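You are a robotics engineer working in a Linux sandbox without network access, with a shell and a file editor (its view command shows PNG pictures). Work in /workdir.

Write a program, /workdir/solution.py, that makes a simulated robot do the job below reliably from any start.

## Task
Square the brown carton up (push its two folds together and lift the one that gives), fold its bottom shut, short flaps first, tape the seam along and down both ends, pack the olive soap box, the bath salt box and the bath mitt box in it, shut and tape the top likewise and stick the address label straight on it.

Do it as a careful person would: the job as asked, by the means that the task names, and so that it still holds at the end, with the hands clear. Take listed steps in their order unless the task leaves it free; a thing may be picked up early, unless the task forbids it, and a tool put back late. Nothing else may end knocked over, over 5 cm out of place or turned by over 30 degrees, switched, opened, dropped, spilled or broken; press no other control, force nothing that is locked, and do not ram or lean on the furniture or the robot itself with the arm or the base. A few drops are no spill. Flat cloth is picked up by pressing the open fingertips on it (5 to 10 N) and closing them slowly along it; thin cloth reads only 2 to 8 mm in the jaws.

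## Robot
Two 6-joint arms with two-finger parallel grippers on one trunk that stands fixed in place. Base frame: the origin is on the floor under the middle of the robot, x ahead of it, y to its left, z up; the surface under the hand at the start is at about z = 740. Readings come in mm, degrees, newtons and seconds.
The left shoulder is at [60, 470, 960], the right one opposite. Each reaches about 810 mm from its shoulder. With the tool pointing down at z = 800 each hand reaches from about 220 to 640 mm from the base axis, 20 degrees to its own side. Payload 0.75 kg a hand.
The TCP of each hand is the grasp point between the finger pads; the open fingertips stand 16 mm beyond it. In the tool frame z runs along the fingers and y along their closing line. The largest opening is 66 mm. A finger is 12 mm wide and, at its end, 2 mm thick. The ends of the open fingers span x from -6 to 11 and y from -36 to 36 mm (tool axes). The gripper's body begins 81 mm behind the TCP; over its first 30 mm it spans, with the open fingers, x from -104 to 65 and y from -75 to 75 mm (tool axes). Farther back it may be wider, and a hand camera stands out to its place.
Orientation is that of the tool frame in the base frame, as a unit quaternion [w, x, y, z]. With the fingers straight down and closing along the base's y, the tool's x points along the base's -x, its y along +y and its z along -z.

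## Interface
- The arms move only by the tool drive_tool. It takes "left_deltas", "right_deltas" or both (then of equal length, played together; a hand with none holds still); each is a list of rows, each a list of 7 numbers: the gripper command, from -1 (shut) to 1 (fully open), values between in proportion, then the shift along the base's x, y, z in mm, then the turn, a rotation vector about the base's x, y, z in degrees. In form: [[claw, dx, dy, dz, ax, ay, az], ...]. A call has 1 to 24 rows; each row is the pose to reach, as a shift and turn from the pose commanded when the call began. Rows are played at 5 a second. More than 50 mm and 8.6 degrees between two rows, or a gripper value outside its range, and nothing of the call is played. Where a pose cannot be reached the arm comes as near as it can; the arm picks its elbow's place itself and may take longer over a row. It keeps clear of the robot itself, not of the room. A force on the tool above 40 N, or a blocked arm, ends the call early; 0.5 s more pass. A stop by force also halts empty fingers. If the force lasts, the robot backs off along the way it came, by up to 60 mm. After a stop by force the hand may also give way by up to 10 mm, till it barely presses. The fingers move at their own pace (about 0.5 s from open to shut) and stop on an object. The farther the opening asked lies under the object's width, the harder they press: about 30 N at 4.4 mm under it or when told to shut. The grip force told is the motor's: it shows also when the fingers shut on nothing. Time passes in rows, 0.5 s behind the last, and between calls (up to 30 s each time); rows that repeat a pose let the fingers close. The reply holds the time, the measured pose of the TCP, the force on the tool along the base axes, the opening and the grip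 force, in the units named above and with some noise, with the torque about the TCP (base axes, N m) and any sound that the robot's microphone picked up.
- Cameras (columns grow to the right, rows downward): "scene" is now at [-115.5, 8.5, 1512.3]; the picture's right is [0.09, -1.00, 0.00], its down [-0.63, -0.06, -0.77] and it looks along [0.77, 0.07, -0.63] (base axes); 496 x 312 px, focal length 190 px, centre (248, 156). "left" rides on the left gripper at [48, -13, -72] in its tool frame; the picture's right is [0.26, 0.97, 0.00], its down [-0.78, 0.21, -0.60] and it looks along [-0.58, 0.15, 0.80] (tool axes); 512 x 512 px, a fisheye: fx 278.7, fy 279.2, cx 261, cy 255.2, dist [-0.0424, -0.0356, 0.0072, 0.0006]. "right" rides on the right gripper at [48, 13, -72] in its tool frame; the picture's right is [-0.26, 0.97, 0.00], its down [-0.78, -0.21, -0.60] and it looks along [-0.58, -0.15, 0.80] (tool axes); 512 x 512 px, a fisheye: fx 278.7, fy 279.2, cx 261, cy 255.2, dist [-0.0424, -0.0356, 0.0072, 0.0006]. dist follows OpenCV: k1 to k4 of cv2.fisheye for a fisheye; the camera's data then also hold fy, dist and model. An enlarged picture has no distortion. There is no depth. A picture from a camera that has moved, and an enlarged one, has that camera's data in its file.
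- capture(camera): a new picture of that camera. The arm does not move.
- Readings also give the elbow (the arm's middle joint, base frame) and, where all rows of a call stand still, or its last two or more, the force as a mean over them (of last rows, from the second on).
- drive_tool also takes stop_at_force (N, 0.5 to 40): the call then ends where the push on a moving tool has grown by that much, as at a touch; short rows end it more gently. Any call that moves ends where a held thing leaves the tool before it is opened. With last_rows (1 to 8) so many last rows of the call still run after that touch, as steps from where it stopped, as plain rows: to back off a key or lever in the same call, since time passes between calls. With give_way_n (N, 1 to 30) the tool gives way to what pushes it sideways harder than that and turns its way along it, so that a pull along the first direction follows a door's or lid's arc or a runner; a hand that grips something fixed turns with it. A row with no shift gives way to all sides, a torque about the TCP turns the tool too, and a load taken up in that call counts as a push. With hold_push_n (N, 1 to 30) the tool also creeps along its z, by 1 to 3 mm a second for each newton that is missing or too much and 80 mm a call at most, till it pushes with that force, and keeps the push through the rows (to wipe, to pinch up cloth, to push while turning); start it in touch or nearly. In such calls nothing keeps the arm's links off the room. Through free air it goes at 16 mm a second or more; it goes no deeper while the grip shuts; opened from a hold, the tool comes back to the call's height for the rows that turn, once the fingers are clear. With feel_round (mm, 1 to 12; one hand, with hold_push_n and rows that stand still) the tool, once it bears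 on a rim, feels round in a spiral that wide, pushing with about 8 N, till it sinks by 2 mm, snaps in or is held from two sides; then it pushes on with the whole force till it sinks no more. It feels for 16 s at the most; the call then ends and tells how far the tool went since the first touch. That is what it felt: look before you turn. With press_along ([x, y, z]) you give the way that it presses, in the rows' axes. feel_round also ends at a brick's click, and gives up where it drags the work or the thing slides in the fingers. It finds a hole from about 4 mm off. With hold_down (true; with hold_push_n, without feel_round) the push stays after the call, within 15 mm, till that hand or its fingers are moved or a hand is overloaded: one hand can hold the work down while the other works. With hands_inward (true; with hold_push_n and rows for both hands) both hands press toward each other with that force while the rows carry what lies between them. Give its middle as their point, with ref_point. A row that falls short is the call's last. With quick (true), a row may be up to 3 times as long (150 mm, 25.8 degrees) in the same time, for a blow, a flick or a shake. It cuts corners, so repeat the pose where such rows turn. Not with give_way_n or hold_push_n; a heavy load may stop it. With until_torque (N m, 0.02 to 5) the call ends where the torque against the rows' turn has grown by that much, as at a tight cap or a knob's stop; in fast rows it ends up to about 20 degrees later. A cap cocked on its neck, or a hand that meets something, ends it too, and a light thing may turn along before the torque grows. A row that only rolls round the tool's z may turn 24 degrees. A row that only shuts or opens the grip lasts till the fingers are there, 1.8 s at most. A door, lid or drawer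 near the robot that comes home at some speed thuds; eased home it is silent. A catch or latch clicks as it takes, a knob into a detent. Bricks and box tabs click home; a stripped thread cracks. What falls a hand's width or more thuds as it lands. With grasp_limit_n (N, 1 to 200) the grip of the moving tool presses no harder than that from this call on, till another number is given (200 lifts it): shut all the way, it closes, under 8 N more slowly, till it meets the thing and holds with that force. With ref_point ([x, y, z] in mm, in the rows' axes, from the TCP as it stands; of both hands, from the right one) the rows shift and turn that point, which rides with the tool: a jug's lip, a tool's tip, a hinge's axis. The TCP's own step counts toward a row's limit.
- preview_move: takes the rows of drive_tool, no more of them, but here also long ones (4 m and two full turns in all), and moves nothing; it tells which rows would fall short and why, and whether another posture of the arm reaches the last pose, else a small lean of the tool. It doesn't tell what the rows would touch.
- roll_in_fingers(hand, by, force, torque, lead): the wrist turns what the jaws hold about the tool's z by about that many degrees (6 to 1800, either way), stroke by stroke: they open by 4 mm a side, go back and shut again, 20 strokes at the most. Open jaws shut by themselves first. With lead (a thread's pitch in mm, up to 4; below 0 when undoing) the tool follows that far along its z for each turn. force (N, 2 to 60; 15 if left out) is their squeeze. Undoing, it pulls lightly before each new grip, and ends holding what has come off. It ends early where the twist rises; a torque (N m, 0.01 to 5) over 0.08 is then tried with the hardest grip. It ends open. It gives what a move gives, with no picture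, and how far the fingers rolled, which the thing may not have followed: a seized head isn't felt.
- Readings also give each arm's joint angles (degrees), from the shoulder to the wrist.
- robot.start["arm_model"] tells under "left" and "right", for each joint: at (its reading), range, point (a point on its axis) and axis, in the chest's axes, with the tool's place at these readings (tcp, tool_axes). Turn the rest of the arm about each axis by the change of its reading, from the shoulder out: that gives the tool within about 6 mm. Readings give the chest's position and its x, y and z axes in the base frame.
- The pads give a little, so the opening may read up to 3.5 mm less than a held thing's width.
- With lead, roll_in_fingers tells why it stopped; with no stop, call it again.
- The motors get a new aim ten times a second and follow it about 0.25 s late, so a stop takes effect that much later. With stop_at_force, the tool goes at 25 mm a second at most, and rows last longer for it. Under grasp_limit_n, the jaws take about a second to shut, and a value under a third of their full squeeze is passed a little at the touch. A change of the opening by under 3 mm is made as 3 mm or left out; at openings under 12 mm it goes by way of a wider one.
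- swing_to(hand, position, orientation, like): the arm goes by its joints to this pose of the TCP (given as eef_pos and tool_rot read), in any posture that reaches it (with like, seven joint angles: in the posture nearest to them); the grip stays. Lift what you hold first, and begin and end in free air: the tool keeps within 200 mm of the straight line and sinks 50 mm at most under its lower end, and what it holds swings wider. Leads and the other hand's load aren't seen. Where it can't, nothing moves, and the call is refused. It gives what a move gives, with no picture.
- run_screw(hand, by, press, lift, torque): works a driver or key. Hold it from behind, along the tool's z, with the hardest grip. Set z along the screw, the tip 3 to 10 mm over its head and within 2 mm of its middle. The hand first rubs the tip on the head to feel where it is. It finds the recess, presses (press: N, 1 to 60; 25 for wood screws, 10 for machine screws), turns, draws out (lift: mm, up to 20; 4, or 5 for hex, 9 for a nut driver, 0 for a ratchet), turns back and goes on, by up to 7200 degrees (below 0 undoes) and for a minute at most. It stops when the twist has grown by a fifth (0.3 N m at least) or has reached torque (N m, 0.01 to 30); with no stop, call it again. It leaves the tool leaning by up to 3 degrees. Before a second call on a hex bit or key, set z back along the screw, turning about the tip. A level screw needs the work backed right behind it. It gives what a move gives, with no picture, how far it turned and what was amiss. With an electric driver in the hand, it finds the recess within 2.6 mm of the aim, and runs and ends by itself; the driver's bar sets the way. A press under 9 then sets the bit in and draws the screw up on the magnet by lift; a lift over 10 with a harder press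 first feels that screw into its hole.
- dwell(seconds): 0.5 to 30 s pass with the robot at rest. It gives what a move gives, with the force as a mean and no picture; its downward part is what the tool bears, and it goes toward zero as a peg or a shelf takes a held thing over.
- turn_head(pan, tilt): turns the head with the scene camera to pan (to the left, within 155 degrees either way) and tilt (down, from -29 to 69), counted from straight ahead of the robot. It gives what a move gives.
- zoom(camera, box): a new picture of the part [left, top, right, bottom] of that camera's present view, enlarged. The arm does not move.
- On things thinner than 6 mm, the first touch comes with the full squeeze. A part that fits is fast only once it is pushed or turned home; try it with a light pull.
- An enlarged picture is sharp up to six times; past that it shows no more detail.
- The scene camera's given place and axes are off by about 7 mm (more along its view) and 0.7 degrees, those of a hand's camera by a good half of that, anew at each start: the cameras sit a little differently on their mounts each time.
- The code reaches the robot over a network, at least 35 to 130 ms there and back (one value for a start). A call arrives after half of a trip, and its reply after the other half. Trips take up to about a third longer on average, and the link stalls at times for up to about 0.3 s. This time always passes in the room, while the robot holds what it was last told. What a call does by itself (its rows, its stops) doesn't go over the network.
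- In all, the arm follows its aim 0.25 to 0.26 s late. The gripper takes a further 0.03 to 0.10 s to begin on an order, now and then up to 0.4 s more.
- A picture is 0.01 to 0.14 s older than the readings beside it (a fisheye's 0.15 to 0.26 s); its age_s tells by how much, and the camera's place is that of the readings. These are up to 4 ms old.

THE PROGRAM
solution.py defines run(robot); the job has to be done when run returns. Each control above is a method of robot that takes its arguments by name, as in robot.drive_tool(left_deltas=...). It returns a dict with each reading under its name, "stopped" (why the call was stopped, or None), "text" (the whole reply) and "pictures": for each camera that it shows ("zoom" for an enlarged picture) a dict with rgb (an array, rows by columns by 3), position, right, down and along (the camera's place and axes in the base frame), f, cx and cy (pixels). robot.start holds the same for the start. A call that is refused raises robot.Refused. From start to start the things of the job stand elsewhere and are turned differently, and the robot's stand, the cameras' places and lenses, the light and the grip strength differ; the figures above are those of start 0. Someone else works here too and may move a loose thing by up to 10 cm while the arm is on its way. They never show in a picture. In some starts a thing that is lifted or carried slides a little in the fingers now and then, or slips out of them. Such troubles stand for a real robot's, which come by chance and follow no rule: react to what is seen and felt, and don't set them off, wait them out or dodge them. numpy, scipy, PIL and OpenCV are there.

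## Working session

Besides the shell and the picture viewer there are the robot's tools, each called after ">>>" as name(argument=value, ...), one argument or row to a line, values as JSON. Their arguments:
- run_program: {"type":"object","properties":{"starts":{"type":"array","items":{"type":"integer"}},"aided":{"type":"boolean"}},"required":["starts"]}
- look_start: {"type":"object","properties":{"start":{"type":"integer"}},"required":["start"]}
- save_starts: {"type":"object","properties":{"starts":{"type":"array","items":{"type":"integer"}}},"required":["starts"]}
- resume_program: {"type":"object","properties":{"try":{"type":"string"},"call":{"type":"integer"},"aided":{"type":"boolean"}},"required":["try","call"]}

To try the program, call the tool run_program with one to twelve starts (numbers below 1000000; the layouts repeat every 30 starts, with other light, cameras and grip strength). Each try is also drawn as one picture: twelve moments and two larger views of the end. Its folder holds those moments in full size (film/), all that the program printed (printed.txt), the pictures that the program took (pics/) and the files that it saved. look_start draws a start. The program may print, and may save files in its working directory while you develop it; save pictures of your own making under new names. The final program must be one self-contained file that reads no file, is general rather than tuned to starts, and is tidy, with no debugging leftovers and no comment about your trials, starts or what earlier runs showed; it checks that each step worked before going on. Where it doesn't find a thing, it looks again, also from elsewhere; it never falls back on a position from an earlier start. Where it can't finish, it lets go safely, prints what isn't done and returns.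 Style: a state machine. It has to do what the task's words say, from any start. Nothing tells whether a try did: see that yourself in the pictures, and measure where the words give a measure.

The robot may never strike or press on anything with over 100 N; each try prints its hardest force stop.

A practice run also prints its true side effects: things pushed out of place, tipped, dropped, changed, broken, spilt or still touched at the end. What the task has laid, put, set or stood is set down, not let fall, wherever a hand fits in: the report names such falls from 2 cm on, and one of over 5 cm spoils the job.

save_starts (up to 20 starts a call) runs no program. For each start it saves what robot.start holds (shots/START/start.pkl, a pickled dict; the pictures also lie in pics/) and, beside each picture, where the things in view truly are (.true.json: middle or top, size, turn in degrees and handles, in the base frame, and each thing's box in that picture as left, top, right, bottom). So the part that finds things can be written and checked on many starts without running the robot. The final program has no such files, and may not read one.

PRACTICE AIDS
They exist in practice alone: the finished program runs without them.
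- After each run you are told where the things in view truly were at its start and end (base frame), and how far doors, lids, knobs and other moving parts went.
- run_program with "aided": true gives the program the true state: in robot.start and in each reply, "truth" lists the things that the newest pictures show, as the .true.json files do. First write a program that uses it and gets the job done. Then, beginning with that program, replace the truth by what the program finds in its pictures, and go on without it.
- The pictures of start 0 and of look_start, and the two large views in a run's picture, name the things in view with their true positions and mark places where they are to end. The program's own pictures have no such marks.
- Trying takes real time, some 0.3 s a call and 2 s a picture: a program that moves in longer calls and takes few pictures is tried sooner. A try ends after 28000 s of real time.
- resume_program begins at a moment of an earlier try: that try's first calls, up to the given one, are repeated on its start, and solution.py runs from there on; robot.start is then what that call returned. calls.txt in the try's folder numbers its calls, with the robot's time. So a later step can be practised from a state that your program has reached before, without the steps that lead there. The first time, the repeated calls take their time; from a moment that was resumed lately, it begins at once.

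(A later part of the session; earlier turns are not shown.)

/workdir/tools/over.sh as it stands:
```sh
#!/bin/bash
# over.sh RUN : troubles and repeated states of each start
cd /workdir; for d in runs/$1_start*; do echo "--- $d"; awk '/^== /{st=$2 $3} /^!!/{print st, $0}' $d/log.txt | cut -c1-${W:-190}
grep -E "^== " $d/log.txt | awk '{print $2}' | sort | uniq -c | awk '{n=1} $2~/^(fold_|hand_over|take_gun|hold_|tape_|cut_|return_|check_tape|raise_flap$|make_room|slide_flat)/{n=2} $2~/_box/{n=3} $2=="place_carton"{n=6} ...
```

>>> run_program(
  starts=[202029,809200,221746,54,835313,895525,343286,575368],
  aided=true,
)

```text
start 202029: the program ran to its end; ended at 1611 s after 1007 calls; force stops 0; side effects: none; picture: runs/095_start202029/film.png
truly, at the start (base frame, mm): brown carton middle [454.0, -33.0, 742.0], turned -72.0 degrees; olive soap box middle [493.0, 191.0, 776.0], turned -11.0 degrees; brown carton inside top [414.0, -46.0, 813.0], turned -72.0 degrees; bath salt box middle [547.0, 260.0, 781.0], turned -11.0 degrees; bath mitt box middle [527.0, 343.0, 779.0], turned -11.0 degrees; address label middle [462.0, -558.0, 815.0], turned -67.0 degrees; brown carton back bottom flap middle [417.0, -192.0, 751.0], turned to 0.0 degrees (shut 90.0, open 0.0); brown carton left bottom flap middle [369.0, -29.0, 748.0], turned to 0.0 degrees (shut 90.0, open 0.0); brown carton front bottom flap middle [374.0, -59.0, 742.0], turned to 0.0 degrees (shut 90.0, open 0.0); brown carton left wall middle [445.0, -5.0, 748.0], turned to 2.0 degrees (shut 90.0, open 0.0); brown carton back wall middle [497.0, -167.0, 751.0], turned to 178.0 degrees (shut 90.0, open 0.0); brown carton left top flap middle [521.0, 20.0, 748.0], turned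 to 0.0 degrees (shut 90.0, open 0.0); red tape gun middle [433.0, -337.0, 769.0], turned -14.0 degrees; gift board middle [527.0, 264.0, 744.0], turned -11.0 degrees; brown carton front top flap middle [534.0, -8.0, 742.0], turned to 0.0 degrees (shut 90.0, open 0.0); brown carton back top flap middle [577.0, -141.0, 751.0], turned to 0.0 degrees (shut 90.0, open 0.0)
truly, at the end (base frame, mm): brown carton middle [355.0, -70.0, 790.0], turned 158.0 degrees; olive soap box middle [374.0, -10.0, 771.0], turned -110.0 degrees; brown carton inside top [383.0, -3.0, 748.0], turned 158.0 degrees; bath salt box middle [434.0, -47.0, 780.0], turned -112.0 degrees; bath mitt box middle [334.0, 9.0, 778.0], turned -111.0 degrees; address label middle [363.0, -39.0, 840.0], turned -112.0 degrees; label feeder middle [497.0, -543.0, 777.0], turned -67.0 degrees
truly, parts that move: brown carton back bottom flap turns from 90 (shut) to 0 (open) degrees: 0 at the start, -80.7 to 90.4 on the way, 90 at the end; brown carton left bottom flap turns from 90 (shut) to 0 (open) degrees: 0 at the start, 0 to 121.2 on the way, 89.7 at the end; brown carton front bottom flap turns from 90 (shut) to 0 (open) degrees: 0 at the start, -1.5 to 90.7 on the way, 90 at the end; brown carton left wall turns from 90 (shut) to 0 (open) degrees: 2 at the start, 2 to 135 on the way, 90.6 at the end; brown carton back wall turns from 90 (shut) to 0 (open) degrees: 178 at the start, 45 to 178 on the way, 89.4 at the end; brown carton left top flap turns from 90 (shut) to 0 (open) degrees: 0 at the start, 0 to 108.1 on the way, 89.9 at the end; brown carton front top flap turns from 90 (shut) to 0 (open) degrees: 0 at the start, -1.8 to 90.8 on the way, 90.1 at the end; brown carton back top flap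 turns from 90 (shut) to 0 (open) degrees: 0 at the start, -4.1 to 90.4 on the way, 90.3 at the end

start 809200: the program ran to its end; ended at 1025 s after 627 calls; force stops 0; side effects: none; picture: runs/095_start809200/film.png
truly, at the start (base frame, mm): brown carton middle [433.0, 193.0, 742.0], turned -76.0 degrees; olive soap box middle [400.0, 567.0, 776.0], turned -103.0 degrees; brown carton inside top [392.0, 183.0, 813.0], turned -76.0 degrees; bath salt box middle [467.0, 511.0, 781.0], turned -103.0 degrees; bath mitt box middle [551.0, 527.0, 779.0], turned -103.0 degrees; address label middle [432.0, -325.0, 815.0], turned -81.0 degrees; brown carton back bottom flap middle [385.0, 37.0, 751.0], turned to 0.0 degrees (shut 90.0, open 0.0); brown carton front bottom flap middle [352.0, 173.0, 742.0], turned to 0.0 degrees (shut 90.0, open 0.0); brown carton left bottom flap middle [348.0, 203.0, 748.0], turned to 0.0 degrees (shut 90.0, open 0.0); brown carton back wall middle [467.0, 57.0, 751.0], turned to 178.0 degrees (shut 90.0, open 0.0); gift board middle [471.0, 530.0, 744.0], turned -103.0 degrees; brown carton left wall middle [426.0, 222.0, 748.0], turned to 2.0 degrees (shut 90.0, open 0.0); red tape gun middle [425.0, -163.0, 769.0], turned -2.0 degrees; brown carton back top flap middle [548.0, 77.0, 751.0], turned to 0.0 degrees (shut 90.0, open 0.0); brown carton left top flap middle [504.0, 241.0, 748.0], turned to 0.0 degrees (shut 90.0, open 0.0); label feeder middle [470.0, -319.0, 777.0], turned -81.0 degrees
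truly, at the end (base frame, mm): brown carton middle [327.0, -37.0, 790.0], turned 153.0 degrees; olive soap box middle [352.0, 17.0, 771.0], turned 64.0 degrees; brown carton inside top [360.0, 27.0, 748.0], turned 153.0 degrees; bath salt box middle [407.0, -19.0, 780.0], turned 64.0 degrees; bath mitt box middle [312.0, 46.0, 778.0], turned 65.0 degrees; address label middle [358.0, -17.0, 840.0], turned -119.0 degrees; gift board middle [471.0, 530.0, 744.0], turned -103.0 degrees
truly, parts that move: brown carton back bottom flap turns from 90 (shut) to 0 (open) degrees: 0 at the start, -76 to 90.4 on the way, 90 at the end; brown carton front bottom flap turns from 90 (shut) to 0 (open) degrees: 0 at the start, -1.5 to 90.9 on the way, 90 at the end; brown carton left bottom flap turns from 90 (shut) to 0 (open) degrees: 0 at the start, 0 to 125.2 on the way, 89.7 at the end; brown carton back wall turns from 90 (shut) to 0 (open) degrees: 178 at the start, 45 to 178 on the way, 90.3 at the end; brown carton left wall turns from 90 (shut) to 0 (open) degrees: 2 at the start, 2 to 135 on the way, 89.7 at the end; brown carton back top flap turns from 90 (shut) to 0 (open) degrees: 0 at the start, -1.5 to 90.4 on the way, 90.3 at the end; brown carton left top flap turns from 90 (shut) to 0 (open) degrees: 0 at the start, -2 to 107.8 on the way, 89.9 at the end; brown carton front top flap turns from 90 (shut) to 0 (open) degrees: 0 at the start, -0.7 to 90.8 on the way, 90.3 at the end

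start 221746: the program ran to its end; ended at 1156 s after 725 calls; force stops 0; side effects: none; picture: runs/095_start221746/film.png
truly, at the start (base frame, mm): brown carton middle [400.0, 15.0, 742.0], turned -64.0 degrees; olive soap box middle [431.0, 401.0, 776.0], turned -169.0 degrees; brown carton inside top [362.0, -4.0, 813.0], turned -64.0 degrees; bath salt box middle [407.0, 317.0, 781.0], turned -169.0 degrees; bath mitt box middle [457.0, 247.0, 779.0], turned -169.0 degrees; address label middle [439.0, -510.0, 815.0], turned -118.0 degrees; brown carton back bottom flap middle [387.0, -148.0, 751.0], turned to 0.0 degrees (shut 90.0, open 0.0); brown carton front bottom flap middle [325.0, -23.0, 742.0], turned to 0.0 degrees (shut 90.0, open 0.0); brown carton left bottom flap middle [315.0, 6.0, 748.0], turned to 0.0 degrees (shut 90.0, open 0.0); brown carton back wall middle [462.0, -111.0, 751.0], turned to 178.0 degrees (shut 90.0, open 0.0); brown carton left wall middle [387.0, 42.0, 748.0], turned to 2.0 degrees (shut 90.0, open 0.0); brown carton back top flap middle [537.0, -74.0, 751.0], turned to 0.0 degrees (shut 90.0, open 0.0); brown carton front top flap middle [475.0, 52.0, 742.0], turned to 0.0 degrees (shut 90.0, open 0.0); brown carton left top flap middle [459.0, 77.0, 748.0], turned to 0.0 degrees (shut 90.0, open 0.0); red tape gun middle [441.0, -326.0, 769.0], turned -11.0 degrees; gift board middle [427.0, 320.0, 744.0], turned -169.0 degrees
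truly, at the end (base frame, mm): brown carton middle [336.0, -48.0, 790.0], turned 155.0 degrees; olive soap box middle [359.0, 4.0, 771.0], turned 65.0 degrees; brown carton inside top [367.0, 17.0, 748.0], turned 155.0 degrees; bath salt box middle [414.0, -30.0, 780.0], turned 65.0 degrees; bath mitt box middle [315.0, 35.0, 778.0], turned 66.0 degrees; address label middle [357.0, -20.0, 840.0], turned -116.0 degrees; label feeder middle [473.0, -528.0, 777.0], turned -118.0 degrees
truly, parts that move: brown carton back bottom flap turns from 90 (shut) to 0 (open) degrees: 0 at the start, -97.8 to 90.4 on the way, 90 at the end; brown carton front bottom flap turns from 90 (shut) to 0 (open) degrees: 0 at the start, -1.5 to 90.6 on the way, 90 at the end; brown carton left bottom flap turns from 90 (shut) to 0 (open) degrees: 0 at the start, 0 to 121.6 on the way, 89.7 at the end; brown carton back wall turns from 90 (shut) to 0 (open) degrees: 178 at the start, 45 to 178 on the way, 91.2 at the end; brown carton left wall turns from 90 (shut) to 0 (open) degrees: 2 at the start, 2 to 135 on the way, 88.8 at the end; brown carton back top flap turns from 90 (shut) to 0 (open) degrees: 0 at the start, -0.8 to 90.4 on the way, 90.3 at the end; brown carton front top flap turns from 90 (shut) to 0 (open) degrees: 0 at the start, -1.2 to 90.7 on the way, 90.2 at the end; brown carton left top flap turns from 90 (shut) to 0 (open) degrees: 0 at the start, -1.9 to 107.9 on the way, 89.9 at the end

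start 54: the program ran to its end; ended at 1063 s after 643 calls; force stops 0; side effects: none; picture: runs/095_start54/film.png
truly, at the start (base frame, mm): olive soap box middle [650.0, 460.0, 776.0], turned 102.0 degrees; brown carton inside top [473.0, 196.0, 813.0], turned -135.0 degrees; bath salt box middle [565.0, 483.0, 781.0], turned 102.0 degrees; bath mitt box middle [496.0, 433.0, 779.0], turned 102.0 degrees; address label middle [517.0, -326.0, 815.0], turned -109.0 degrees; brown carton back wall middle [405.0, 67.0, 751.0], turned to 178.0 degrees (shut 90.0, open 0.0); brown carton back top flap middle [464.0, 8.0, 751.0], turned to 0.0 degrees (shut 90.0, open 0.0); brown carton back bottom flap middle [345.0, 126.0, 751.0], turned to 0.0 degrees (shut 90.0, open 0.0); red tape gun middle [494.0, -141.0, 769.0], turned 7.0 degrees; gift board middle [569.0, 463.0, 744.0], turned 102.0 degrees; brown carton front top flap middle [563.0, 107.0, 742.0], turned to 0.0 degrees (shut 90.0, open 0.0); brown carton front bottom flap middle [444.0, 225.0, 742.0], turned to 0.0 degrees (shut 90.0, open 0.0); brown carton left bottom flap middle [467.0, 244.0, 748.0], turned to 0.0 degrees (shut 90.0, open 0.0); brown carton left wall middle [524.0, 188.0, 748.0], turned to 2.0 degrees (shut 90.0, open 0.0); brown carton left top flap middle [581.0, 131.0, 748.0], turned to 0.0 degrees (shut 90.0, open 0.0); label feeder middle [553.0, -338.0, 777.0], turned -109.0 degrees
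truly, at the end (base frame, mm): brown carton middle [362.0, -17.0, 790.0], turned 154.0 degrees; olive soap box middle [395.0, 57.0, 771.0], turned 64.0 degrees; brown carton inside top [393.0, 48.0, 748.0], turned 154.0 degrees; bath salt box middle [445.0, -4.0, 780.0], turned 64.0 degrees; bath mitt box middle [341.0, 59.0, 778.0], turned 64.0 degrees; address label middle [358.0, 17.0, 840.0], turned -121.0 degrees
truly, parts that move: brown carton back wall turns from 90 (shut) to 0 (open) degrees: 178 at the start, 45 to 178 on the way, 90.8 at the end; brown carton back top flap turns from 90 (shut) to 0 (open) degrees: 0 at the start, -1.7 to 90.4 on the way, 90.3 at the end; brown carton back bottom flap turns from 90 (shut) to 0 (open) degrees: 0 at the start, -77.4 to 90.4 on the way, 90 at the end; brown carton front top flap turns from 90 (shut) to 0 (open) degrees: 0 at the start, -1.4 to 90.7 on the way, 90.3 at the end; brown carton front bottom flap turns from 90 (shut) to 0 (open) degrees: 0 at the start, -1.4 to 90.7 on the way, 90 at the end; brown carton left bottom flap turns from 90 (shut) to 0 (open) degrees: 0 at the start, 0 to 122.6 on the way, 89.7 at the end; brown carton left wall turns from 90 (shut) to 0 (open) degrees: 2 at the start, 2 to 135 on the way, 89.2 at the end; brown carton left top flap turns from 90 (shut) to 0 (open) degrees: 0 at the start, -2.3 to 102.9 on the way, 89.9 at the end

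start 835313: the program ran to its end; ended at 995 s after 610 calls; force stops 0; side effects: none; picture: runs/095_start835313/film.png
truly, at the start (base frame, mm): brown carton middle [453.0, 92.0, 742.0], turned -92.0 degrees; olive soap box middle [582.0, 370.0, 776.0], turned 118.0 degrees; brown carton inside top [411.0, 94.0, 813.0], turned -92.0 degrees; bath salt box middle [494.0, 369.0, 781.0], turned 118.0 degrees; bath mitt box middle [442.0, 301.0, 779.0], turned 118.0 degrees; address label middle [428.0, -436.0, 815.0], turned -76.0 degrees; brown carton back bottom flap middle [365.0, -45.0, 751.0], turned to 0.0 degrees (shut 90.0, open 0.0); brown carton back wall middle [449.0, -48.0, 751.0], turned to 178.0 degrees (shut 90.0, open 0.0); brown carton front bottom flap middle [370.0, 95.0, 742.0], turned to 0.0 degrees (shut 90.0, open 0.0); red tape gun middle [429.0, -237.0, 769.0], turned 4.0 degrees; brown carton back top flap middle [533.0, -50.0, 751.0], turned to 0.0 degrees (shut 90.0, open 0.0); brown carton left bottom flap middle [374.0, 125.0, 748.0], turned to 0.0 degrees (shut 90.0, open 0.0); gift board middle [503.0, 351.0, 744.0], turned 118.0 degrees; brown carton left wall middle [454.0, 122.0, 748.0], turned to 2.0 degrees (shut 90.0, open 0.0); brown carton front top flap middle [537.0, 90.0, 742.0], turned to 0.0 degrees (shut 90.0, open 0.0); brown carton left top flap middle [534.0, 120.0, 748.0], turned to 0.0 degrees (shut 90.0, open 0.0)
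truly, at the end (base frame, mm): brown carton middle [333.0, -42.0, 790.0], turned 153.0 degrees; olive soap box middle [357.0, 15.0, 771.0], turned 63.0 degrees; brown carton inside top [366.0, 22.0, 748.0], turned 153.0 degrees; bath salt box middle [413.0, -22.0, 780.0], turned 64.0 degrees; bath mitt box middle [318.0, 42.0, 778.0], turned 63.0 degrees; address label middle [363.0, -14.0, 840.0], turned -118.0 degrees; label feeder middle [466.0, -426.0, 777.0], turned -76.0 degrees
truly, parts that move: brown carton back bottom flap turns from 90 (shut) to 0 (open) degrees: 0 at the start, -83.8 to 90.4 on the way, 90 at the end; brown carton back wall turns from 90 (shut) to 0 (open) degrees: 178 at the start, 45 to 178 on the way, 91.4 at the end; brown carton front bottom flap turns from 90 (shut) to 0 (open) degrees: 0 at the start, -1.4 to 90.8 on the way, 90 at the end; brown carton back top flap turns from 90 (shut) to 0 (open) degrees: 0 at the start, -1.2 to 90.4 on the way, 90.3 at the end; brown carton left bottom flap turns from 90 (shut) to 0 (open) degrees: 0 at the start, 0 to 121.1 on the way, 89.7 at the end; brown carton left wall turns from 90 (shut) to 0 (open) degrees: 2 at the start, 2 to 135 on the way, 88.6 at the end; brown carton front top flap turns from 90 (shut) to 0 (open) degrees: 0 at the start, -1.4 to 90.6 on the way, 90.3 at the end; brown carton left top flap turns from 90 (shut) to 0 (open) degrees: 0 at the start, -1.8 to 107.7 on the way, 89.9 at the end

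start 895525: the program ran to its end; ended at 983 s after 633 calls; force stops 0; side effects: none; picture: runs/095_start895525/film.png
truly, at the start (base frame, mm): olive soap box middle [429.0, 219.0, 776.0], turned -54.0 degrees; brown carton inside top [424.0, -22.0, 813.0], turned -113.0 degrees; bath salt box middle [515.0, 233.0, 781.0], turned -54.0 degrees; bath mitt box middle [558.0, 307.0, 779.0], turned -54.0 degrees; address label middle [522.0, -546.0, 815.0], turned -88.0 degrees; brown carton back bottom flap middle [330.0, -134.0, 751.0], turned to 0.0 degrees (shut 90.0, open 0.0); brown carton back wall middle [407.0, -167.0, 751.0], turned to 178.0 degrees (shut 90.0, open 0.0); brown carton front bottom flap middle [386.0, -5.0, 742.0], turned to 0.0 degrees (shut 90.0, open 0.0); brown carton left bottom flap middle [401.0, 21.0, 748.0], turned to 0.0 degrees (shut 90.0, open 0.0); brown carton back top flap middle [484.0, -200.0, 751.0], turned to 0.0 degrees (shut 90.0, open 0.0); brown carton left wall middle [475.0, -11.0, 748.0], turned to 2.0 degrees (shut 90.0, open 0.0); brown carton front top flap middle [540.0, -71.0, 742.0], turned to 0.0 degrees (shut 90.0, open 0.0); brown carton left top flap middle [548.0, -42.0, 748.0], turned to 0.0 degrees (shut 90.0, open 0.0); red tape gun middle [538.0, -379.0, 769.0], turned -3.0 degrees
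truly, at the end (base frame, mm): brown carton middle [353.0, -71.0, 790.0], turned 151.0 degrees; olive soap box middle [386.0, -22.0, 771.0], turned -119.0 degrees; brown carton inside top [388.0, -8.0, 748.0], turned 151.0 degrees; bath salt box middle [441.0, -63.0, 780.0], turned -118.0 degrees; bath mitt box middle [343.0, 7.0, 778.0], turned -118.0 degrees; address label middle [357.0, -29.0, 840.0], turned -119.0 degrees
truly, parts that move: brown carton back bottom flap turns from 90 (shut) to 0 (open) degrees: 0 at the start, -81.3 to 90.4 on the way, 90 at the end; brown carton back wall turns from 90 (shut) to 0 (open) degrees: 178 at the start, 45 to 178 on the way, 90 at the end; brown carton front bottom flap turns from 90 (shut) to 0 (open) degrees: 0 at the start, -1.4 to 90.7 on the way, 90 at the end; brown carton left bottom flap turns from 90 (shut) to 0 (open) degrees: 0 at the start, 0 to 128.5 on the way, 89.7 at the end; brown carton back top flap turns from 90 (shut) to 0 (open) degrees: 0 at the start, -1.5 to 90.4 on the way, 90.3 at the end; brown carton left wall turns from 90 (shut) to 0 (open) degrees: 2 at the start, 2 to 135 on the way, 90 at the end; brown carton front top flap turns from 90 (shut) to 0 (open) degrees: 0 at the start, -1.1 to 90.8 on the way, 90.2 at the end; brown carton left top flap turns from 90 (shut) to 0 (open) degrees: 0 at the start, 0 to 107.9 on the way, 89.9 at the end

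start 343286: the program ran to its end; ended at 993 s after 622 calls; force stops 0; side effects: none; picture: runs/095_start343286/film.png
truly, at the start (base frame, mm): brown carton middle [483.0, 113.0, 742.0], turned -81.0 degrees; olive soap box middle [635.0, 429.0, 776.0], turned 139.0 degrees; brown carton inside top [441.0, 107.0, 813.0], turned -81.0 degrees; bath salt box middle [554.0, 397.0, 781.0], turned 139.0 degrees; bath mitt box middle [528.0, 316.0, 779.0], turned 139.0 degrees; address label middle [474.0, -440.0, 815.0], turned -84.0 degrees; brown carton back bottom flap middle [421.0, -38.0, 751.0], turned to 0.0 degrees (shut 90.0, open 0.0); brown carton back wall middle [504.0, -25.0, 751.0], turned to 178.0 degrees (shut 90.0, open 0.0); brown carton front bottom flap middle [400.0, 100.0, 742.0], turned to 0.0 degrees (shut 90.0, open 0.0); brown carton left bottom flap middle [399.0, 131.0, 748.0], turned to 0.0 degrees (shut 90.0, open 0.0); brown carton left wall middle [478.0, 143.0, 748.0], turned to 2.0 degrees (shut 90.0, open 0.0); brown carton back top flap middle [587.0, -12.0, 751.0], turned to 0.0 degrees (shut 90.0, open 0.0); red tape gun middle [528.0, -228.0, 769.0], turned 0.0 degrees; gift board middle [569.0, 384.0, 744.0], turned 139.0 degrees; brown carton front top flap middle [565.0, 126.0, 742.0], turned to 0.0 degrees (shut 90.0, open 0.0); brown carton left top flap middle [557.0, 155.0, 748.0], turned to 0.0 degrees (shut 90.0, open 0.0)
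truly, at the end (base frame, mm): brown carton middle [353.0, -53.0, 790.0], turned 151.0 degrees; olive soap box middle [385.0, 1.0, 771.0], turned 59.0 degrees; brown carton inside top [388.0, 9.0, 748.0], turned 151.0 degrees; bath salt box middle [432.0, -41.0, 780.0], turned 61.0 degrees; bath mitt box middle [340.0, 30.0, 778.0], turned 62.0 degrees; address label middle [368.0, -18.0, 840.0], turned -118.0 degrees
truly, parts that move: brown carton back bottom flap turns from 90 (shut) to 0 (open) degrees: 0 at the start, -98.8 to 90.3 on the way, 90 at the end; brown carton back wall turns from 90 (shut) to 0 (open) degrees: 178 at the start, 45 to 178 on the way, 90.3 at the end; brown carton front bottom flap turns from 90 (shut) to 0 (open) degrees: 0 at the start, -1.3 to 90.6 on the way, 90 at the end; brown carton left bottom flap turns from 90 (shut) to 0 (open) degrees: 0 at the start, 0 to 122.6 on the way, 89.7 at the end; brown carton left wall turns from 90 (shut) to 0 (open) degrees: 2 at the start, 2 to 135 on the way, 89.7 at the end; brown carton back top flap turns from 90 (shut) to 0 (open) degrees: 0 at the start, -1.5 to 90.3 on the way, 90.3 at the end; brown carton front top flap turns from 90 (shut) to 0 (open) degrees: 0 at the start, -1.2 to 90.8 on the way, 90.3 at the end; brown carton left top flap turns from 90 (shut) to 0 (open) degrees: 0 at the start, 0 to 108 on the way, 90 at the end

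start 575368: the program ran to its end; ended at 221 s after 167 calls; force stops 0; side effects: parcel back is still touched; picture: runs/095_start575368/film.png
truly, at the start (base frame, mm): olive soap box middle [600.0, 378.0, 776.0], turned 95.0 degrees; brown carton inside top [422.0, 89.0, 813.0], turned -98.0 degrees; bath salt box middle [519.0, 412.0, 781.0], turned 95.0 degrees; bath mitt box middle [444.0, 371.0, 779.0], turned 95.0 degrees; address label middle [443.0, -411.0, 815.0], turned -89.0 degrees; brown carton back bottom flap middle [362.0, -44.0, 751.0], turned to 0.0 degrees (shut 90.0, open 0.0); brown carton back wall middle [445.0, -55.0, 751.0], turned to 178.0 degrees (shut 90.0, open 0.0); brown carton front bottom flap middle [381.0, 95.0, 742.0], turned to 0.0 degrees (shut 90.0, open 0.0); brown carton back top flap middle [528.0, -66.0, 751.0], turned to 0.0 degrees (shut 90.0, open 0.0); red tape gun middle [454.0, -230.0, 769.0], turned 7.0 degrees; brown carton left bottom flap middle [389.0, 124.0, 748.0], turned to 0.0 degrees (shut 90.0, open 0.0); brown carton left wall middle [468.0, 114.0, 748.0], turned to 2.0 degrees (shut 90.0, open 0.0); brown carton front top flap middle [547.0, 73.0, 742.0], turned to 0.0 degrees (shut 90.0, open 0.0); brown carton left top flap middle [547.0, 103.0, 748.0], turned to 0.0 degrees (shut 90.0, open 0.0); label feeder middle [481.0, -410.0, 777.0], turned -89.0 degrees
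truly, at the end (base frame, mm): brown carton middle [405.0, 89.0, 742.0], turned -90.0 degrees; olive soap box middle [600.0, 378.0, 776.0], turned 95.0 degrees; brown carton inside top [363.0, 89.0, 813.0], turned -90.0 degrees; bath salt box middle [519.0, 412.0, 781.0], turned 95.0 degrees; bath mitt box middle [444.0, 371.0, 779.0], turned 95.0 degrees; address label middle [443.0, -411.0, 815.0], turned -89.0 degrees; brown carton back wall middle [406.0, -51.0, 751.0], turned to 178.0 degrees (shut 90.0, open 0.0); brown carton back top flap middle [490.0, -50.0, 751.0], turned to 0.0 degrees (shut 90.0, open 0.0); brown carton back bottom flap middle [322.0, -51.0, 751.0], turned to 0.0 degrees (shut 90.0, open 0.0); brown carton left wall middle [405.0, 119.0, 748.0], turned to 2.0 degrees (shut 90.0, open 0.0); brown carton front top flap middle [489.0, 90.0, 742.0], turned to 0.0 degrees (shut 90.0, open 0.0); brown carton front bottom flap middle [321.0, 89.0, 742.0], turned to 0.0 degrees (shut 90.0, open 0.0); brown carton left top flap middle [485.0, 120.0, 748.0], turned to 0.0 degrees (shut 90.0, open 0.0); brown carton left bottom flap middle [325.0, 119.0, 748.0], turned to 0.0 degrees (shut 90.0, open 0.0); red tape gun middle [454.0, -230.0, 769.0], turned 7.0 degrees; carton leaflet middle [811.0, -9.0, 873.0], turned -88.0 degrees
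truly, parts that move: brown carton back bottom flap turns from 90 (shut) to 0 (open) degrees: 0 at the start, 0 to 0 on the way, 0 at the end; brown carton back wall turns from 90 (shut) to 0 (open) degrees: 178 at the start, 178 to 178 on the way, 178 at the end; brown carton front bottom flap turns from 90 (shut) to 0 (open) degrees: 0 at the start, 0 to 0 on the way, 0 at the end; brown carton back top flap turns from 90 (shut) to 0 (open) degrees: 0 at the start, 0 to 0 on the way, 0 at the end; brown carton left bottom flap turns from 90 (shut) to 0 (open) degrees: 0 at the start, 0 to 0 on the way, 0 at the end; brown carton left wall turns from 90 (shut) to 0 (open) degrees: 2 at the start, 2 to 2 on the way, 2 at the end; brown carton front top flap turns from 90 (shut) to 0 (open) degrees: 0 at the start, 0 to 0 on the way, 0 at the end; brown carton left top flap turns from 90 (shut) to 0 (open) degrees: 0 at the start, 0 to 0 on the way, 0 at the end
```

```bash
cd /workdir; tools/over.sh 095; cut -c1-200 runs/095_start575368/log.txt | head -60
```

```text
--- runs/095_start202029
return_gun@410 !! return gun: a move was stopped (out of reach)
return_gun@851 !! return gun: a move was stopped (out of reach)
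check_tape×4 recover×2 review_taping×4 take_gun×6   askew 0.010791951939779665 
--- runs/095_start221746
check_tape×3 raise_flap_further×1 take_gun×3   askew -2.0 
--- runs/095_start343286
raise_flap_further×1   askew 0.9700000000000131 
--- runs/095_start54
raise_flap_further×1 slide_flat×3   askew -4.25 
--- runs/095_start575368
raise_flap@76 !! raise flap: the work is out of the left arm's reach
raise_flap@89 !! raise flap: the work is out of the left arm's reach
raise_flap@102 !! raise flap: the work is out of the left arm's reach
raise_flap@115 !! raise flap: the work is out of the left arm's reach
raise_flap@147 !! raise flap: the work is out of the left arm's reach
raise_flap@160 !! raise flap: the work is out of the left arm's reach
raise_flap×6 recover×6 review_squaring×5 slide_flat×8 
--- runs/095_start809200
raise_flap_further×1   askew -2.282623867276442 
--- runs/095_start835313
  askew -0.25 
--- runs/095_start895525
  askew -0.2499999999999858 
== calibrate @0
  calib [20, 20] [-0.1  0.5 -0.6  0.9  2.6  0.2] [ 0.4 -0.4 -0.  -1.5 -0.  -2.9] [ 1.5 -0.2 -0.2 -3.1 -0.7  0.6] []
== survey @46
  tape gun[49] (462,-229) 7 None
  soap box[51] (604,382) 95 err(4,4) 0
  salt box[53] (522,415) 93 err(3,3) -2
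  mitt box[55] (448,373) 94 err(4,2) -1
  lane 254.0 527.0 352
  wide[57] mid(460,14,746) u-98 uz=0 vz=0 th=2 B(0,0,0,0) T(0,0,0,0) 
== slide_flat @57
  conf[60] mid(459,12,746) u-98 uz=0 vz=0 th=2 B(0,0,0,0) T(0,0,0,0)  ERR(5,-3,0) yaw-0 th0 
  conf[67] mid(461,13,746) u-98 uz=0 vz=0 th=2 B(0,0,0,0) T(0,0,0,0)  ERR(6,0,0) yaw-0 th0 
  look[76] mid(410,21,746) u-90 uz=0 vz=0 th=2 B(0,0,0,0) T(0,0,0,0)  err(5,0,0) yaw0 tilt0
== slide_flat @76
== raise_flap @76
  shadow 0.1
  conf[80] mid(410,21,746) u-90 uz=0 vz=0 th=2 B(0,0,0,0) T(0,0,0,0)  ERR(5,0,-1) yaw-0 th0 
!! raise flap: the work is out of the left arm's reach
== recover @83
== review_squaring @86
  wide[88] mid(410,20,746) u-90 uz=0 vz=0 th=2 B(0,0,0,0) T(0,0,0,0) 
  look[89] mid(410,21,746) u-90 uz=0 vz=0 th=2 B(0,0,0,0) T(0,0,0,0) 
== slide_flat @89
== raise_flap @89
  shadow 0.1
  conf[93] mid(410,21,746) u-90 uz=0 vz=0 th=2 B(0,0,0,0) T(0,0,0,0)  ERR(6,0,-1) yaw-0 th0 
!! raise flap: the work is out of the left arm's reach
== recover @96
== review_squaring @99
  wide[101] mid(410,21,746) u-90 uz=0 vz=0 th=2 B(0,0,0,0) T(0,0,0,0) 
  look[102] mid(410,22,746) u-90 uz=0 vz=0 th=2 B(0,0,0,0) T(0,0,0,0) 
== slide_flat @102
== raise_flap @102
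  shadow 0.1
  conf[106] mid(410,22,746) u-90 uz=0 vz=0 th=2 B(0,0,0,0) T(0,0,0,0)  ERR(5,0,-1) yaw-0 th0 
!! raise flap: the work is out of the left arm's reach
== recover @109
== review_squaring @112
  wide[114] mid(410,22,746) u-90 uz=0 vz=0 th=2 B(0,0,0,0) T(0,0,0,0)  err(5,0,0) yaw0 tilt0
  look[115] mid(410,21,746) u-90 uz=0 vz=0 th=2 B(0,0,0,0) T(0,0,0,0)  err(5,0,0) yaw0 tilt0
== slide_flat @115
== raise_flap @115
  shadow 0.09
  conf[119] mid(410,22,746) u-90 uz=0 vz=0 th=2 B(0,0,0,0) T(0,0,0,0)  ERR(5,0,-1) yaw-0 th0 
!! raise flap: the work is out of the left arm's reach
== recover @122
== review_squaring @125
  wide[127] mid(412,23,746) u-89 uz=0 vz=0 th=2 B(0,0,0,0) T(0,0,0,0)  err(6,0,0) yaw1 tilt0
  look[128] mid(412,22,746) u-89 uz=0 vz=0 th=2 B(0,0,0,0) T(0,0,0,0) 
== slide_flat @128
  conf[131] mid(412,22,746) u-89 uz=0 vz=0 th=2 B(0,0,0,0) T(0,0,0,0)  ERR(6,0,-1) yaw0 th0 
  conf[138] mid(412,24,746) u-89 uz=0 vz=0 th=2 B(0,0,0,0) T(0,0,0,0)  ERR(5,2,-1) yaw0 th0 
  look[147] mid(410,18,746) u-90 uz=0 vz=0 th=2 B(0,0,0,0) T(0,0,0,0)  err(6,0,0) yaw0 tilt0
== slide_flat @147
== raise_flap @147
  shadow 0.1
  conf[151] mid(410,18,746) u-90 uz=0 vz=0 th=2 B(0,0,0,0) T(0,0,0,0)  ERR(6,0,-1) yaw-0 th0 
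!! raise flap: the work is out of the left arm's reach
== recover @154
== review_squaring @157
```

```bash
cd /workdir && ls runs | tail -12 && wc -l src/*.py && grep -n "def lane" -A60 src/c_eye.py
```

```text
093_start767178
093_start809200
093_start892814
094_start3
095_start202029
095_start221746
095_start343286
095_start54
095_start575368
095_start809200
095_start835313
095_start895525
   512 src/a_base.py
   274 src/b_model.py
   478 src/c_eye.py
  1159 src/c_job.py
  2423 total
470:    def lane(self, pin):
471-        """The table's front edge, the foot of the leaflet that stands behind the work, and what lies on either side."""
472-        picture = self.overview()
473-        xs, ys = np.arange(204, 800, 2), np.arange(-450, 450, 6)
474-        table = picture.values(picture.colours["table"] * (picture.light > -0.35), grid(xs, ys)) > 0.5
475-        self.front = np.percentile(xs[cv2.erode(np.uint8(table), np.ones((1, 5)), anchor=(0, 0)).argmax(axis=1)], 30)
476-        white = np.uint8(picture.values(picture.colours["white"], grid(xs, ys)) > 0.5) * (np.abs(ys - 70) < 200)[:, None]
477-        board = cv2.morphologyEx(white, cv2.MORPH_OPEN, np.ones((5, 5))).any(axis=0) & (xs > 500)
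478-        return Lane(self.front, xs[board][0] if board.any() else xs[-1], pin, self.gun(), [self.box(kind) for kind in BOXES])
```

```bash
cd /workdir && grep -n "class Lane" -A60 src/b_model.py; cat tools/rec.py; cat tools/over.sh tools/seg.sh
```

```text
193:class Lane:
194-    """The free part of the table: x of its front and back, the least x for pinning a flap, and what bounds it on either side."""
195-    front: float
196-    back: float
197-    pin: float
198-    gun: Gun
199-    boxes: list
200-
201-    def __post_init__(self):
202-        """Where the leaflet leaves too little room, the carton may nudge it back, by 25 mm at most."""
203-        self.back = float(np.clip(self.pin + 218, self.back, self.back + 25))
204-
205-    @property
206-    def gun_side(self):
207-        return (self.gun.origin + self.gun.axes @ ROLL)[1] + ROLL_RADIUS
208-
209-    @property
210-    def box_side(self):
211-        return min(box.corners[:, 1].min() for box in self.boxes)
212-
213-    @property
214-    def board(self):
215-        """Points round the board that the boxes stand on."""
216-        return outline(np.mean([box.top for box in self.boxes], axis=0), self.boxes[0].yaw, BOARD)
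217-
218-    @property
219-    def nearest(self):
220-        """Least x of a lying carton's middle that leaves room for a hand in front of it."""
221-        return max(self.front + 142, self.pin + 114)
222-
223-    def room(self, aims):
224-        """How near to the boxes and the tape gun a hand's body comes at these aims."""
225-        points = np.vstack([aim.pos + HAND_CORNERS @ aim.rot.T for aim in aims])
226-        gaps = [np.abs((points - box.top) @ turn(EZ, box.yaw)) - vec(*box.kind.size[:2], 0) / 2 for box in self.boxes]
227-        for gap, box in zip(gaps, self.boxes):
228-            gap[:, 2] = points[:, 2] - box.top[2]
229-        local = (points - self.gun.origin) @ self.gun.axes
230-        gaps += [np.abs(local - (-94, -18, 0)) - (59, 11, 15),
231-                 np.column_stack([np.hypot(*(local - ROLL)[:, :2].T) - ROLL_RADIUS, local[:, 2] - 29])]
232-        return min(gap.max(axis=1).min() for gap in gaps)
233-
234-    def flat_place(self, carton):
235-        """Where the flat carton lies free, with room for a finger beside its right fold; None if it does so now."""
236-        gun = self.gun
237-        roll = gun.origin + (ROLL + ROLL_RADIUS * np.array([heading(a) for a in range(0, 360, 10)])) @ gun.axes.T
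238-        handle = outline(gun.origin + gun.axes @ vec(-94, -18, 0), bearing(gun.axes[:, 0]), (118, 22))
239-        things = np.vstack([self.board, roll, handle])
240-
241-        def cost(place):
242-            x, y, yaw = place
243-            local = (things - (x, y, 0)) @ turn(EZ, yaw)
244-            beyond = np.abs(local[:, :2] - (WIDTH / 2, 0)) - ((LENGTH + WIDTH) / 2, HEIGHT / 2 + FLAP)
245-            finger = np.hypot(local[:, 0] - LENGTH / 2 - WIDTH - 18, local[:, 1] + 34).min()
246-            far = x + HEIGHT / 2 + FLAP + max(-100 * cos(yaw), 240 * cos(yaw))
247-            lacking = vec(14 - beyond.max(axis=1).min(), 42 - finger, far + 8 - self.back, self.nearest - x - 60 * cos(yaw))
248-            return np.sum(np.maximum(lacking, 0) ** 2 * (1, 1, 6, 1)) + ((x - self.nearest) / 4) ** 2 + ((yaw + 90) / 1.5) ** 2 + ((y - 40) / 25) ** 2
249-
250-        x, y, yaw = min(itertools.product(range(410, 496, 6), range(-60, 280, 6), (-98, -94, -90, -86, -82)), key=cost)
251-        if cost((*carton.origin[:2], bearing(carton.axes[:, 0]))) > cost((x, y, yaw)) + 45:
252-            return Carton(vec(x, y, TABLE + CARD), turn(EZ, yaw))
253-
"""rec.py: load records of a run"""
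import sys,pickle,glob; sys.path.insert(0,'/workdir')
from dev import *
import builtins; print=builtins.print
def recs(run):
    o=[]
    with open(f'/workdir/runs/{run}/rec.pkl','rb') as f:
        while True:
            try: o.append(pickle.load(f)); o[-1].setdefault('front',EDGE[int(run.split('start')[1])%30])
            except EOFError: return o
def pic(r): return Picture(r['camera'].corrected(r['error']),r['rgb'],r['col'],r.get('front',100))
def sheet(ims,cols,out='/workdir/v/a.png',scale=1):
    ims=[cv2.resize(np.ascontiguousarray(i),None,fx=scale,fy=scale,interpolation=cv2.INTER_AREA if scale<1 else cv2.INTER_CUBIC) for i in ims]
    h,w=max(i.shape[0] for i in ims),max(i.shape[1] for i in ims); ims=[np.pad(i,((0,h-i.shape[0]),(0,w-i.shape[1]),(0,0))) for i in ims]
    while len(ims)%cols: ims.append(ims[0]*0)
    cv2.imwrite(out,np.vstack([np.hstack(ims[i:i+cols]) for i in range(0,len(ims),cols)])[...,::-1])
def tag(im,t): im=np.ascontiguousarray(im).copy(); cv2.putText(im,str(t),(4,16),0,0.55,(255,255,0),2); return im
def draw(im,cam,faces,col=(0,255,0)):
    for f in faces: cv2.polylines(im,[np.round(16*cam.project(f)).astype(np.int32)],True,col,1,cv2.LINE_AA,4)
    return im
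_C={}
def at(run,call):
    if run not in _C: _C[run]=recs(run)
    return min(_C[run][::-1],key=lambda r:abs(r['call']-call))
def shots(run,*pairs,cols=3,scale=0.9,crop=(slice(None),slice(None))): sheet([tag(at(f'{run}_start{s}',c)['rgb'][crop],f'{s}@{c}') for s,c in pairs],cols,scale=scale)
def files(run,*nums,cols=4,scale=0.66,crop=(slice(None),slice(None))):
    ims=[]
    for n in nums:
        s,n=n if isinstance(n,tuple) else ('',n)
        ims.append(tag(cv2.imread(glob.glob(f'/workdir/runs/{run}{s}/pics/{n:03d}_*.png')[0])[...,::-1][crop],f'{s} {n}'))
    sheet(ims,cols,scale=scale)
#!/bin/bash
# over.sh RUN : troubles and repeated states of each start
cd /workdir; for d in runs/$1_start*; do echo "--- $d"; awk '/^== /{st=$2 $3} /^!!/{print st, $0}' $d/log.txt | cut -c1-${W:-190}
grep -E "^== " $d/log.txt | awk '{print $2}' | sort | uniq -c | awk '{n=1} $2~/^(fold_|hand_over|take_gun|hold_|tape_|cut_|return_|check_tape|raise_flap$|make_room|slide_flat)/{n=2} $2~/_box/{n=3} $2=="place_carton"{n=6} $2~/^(spread|raise_flap_f)/{n=0} $1>n && $2!~/^(tape_|cut_|return_|hold_)/{printf "%s×%s ", $2,$1}'; grep -E "askew|far wall" $d/log.txt | cut -c1-60 | tr '\n' ' '; echo; done
#!/bin/bash
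# seg.sh RUN_startS from to : log between two calls
awk -v a=$2 -v b=$3 '/^== /{n=substr($3,2)+0; f=(n>=a&&n<b)} f' /workdir/runs/$1/log.txt | sed -E 's/ uz=-?0 vz=-?90//; s/ T\((-?0,){3}-?0\)//; s/ B\(90,90,90,90\)//; s/([0-9]\.[0-9])[0-9]{3,}/\1/g; s/drive //' | awk '/^  glimpse/{printf "%s", "  e" $2; next} /^==/{printf "%s%s:", $2,$3; next} {print}' | cut -c1-${W:-150}
```

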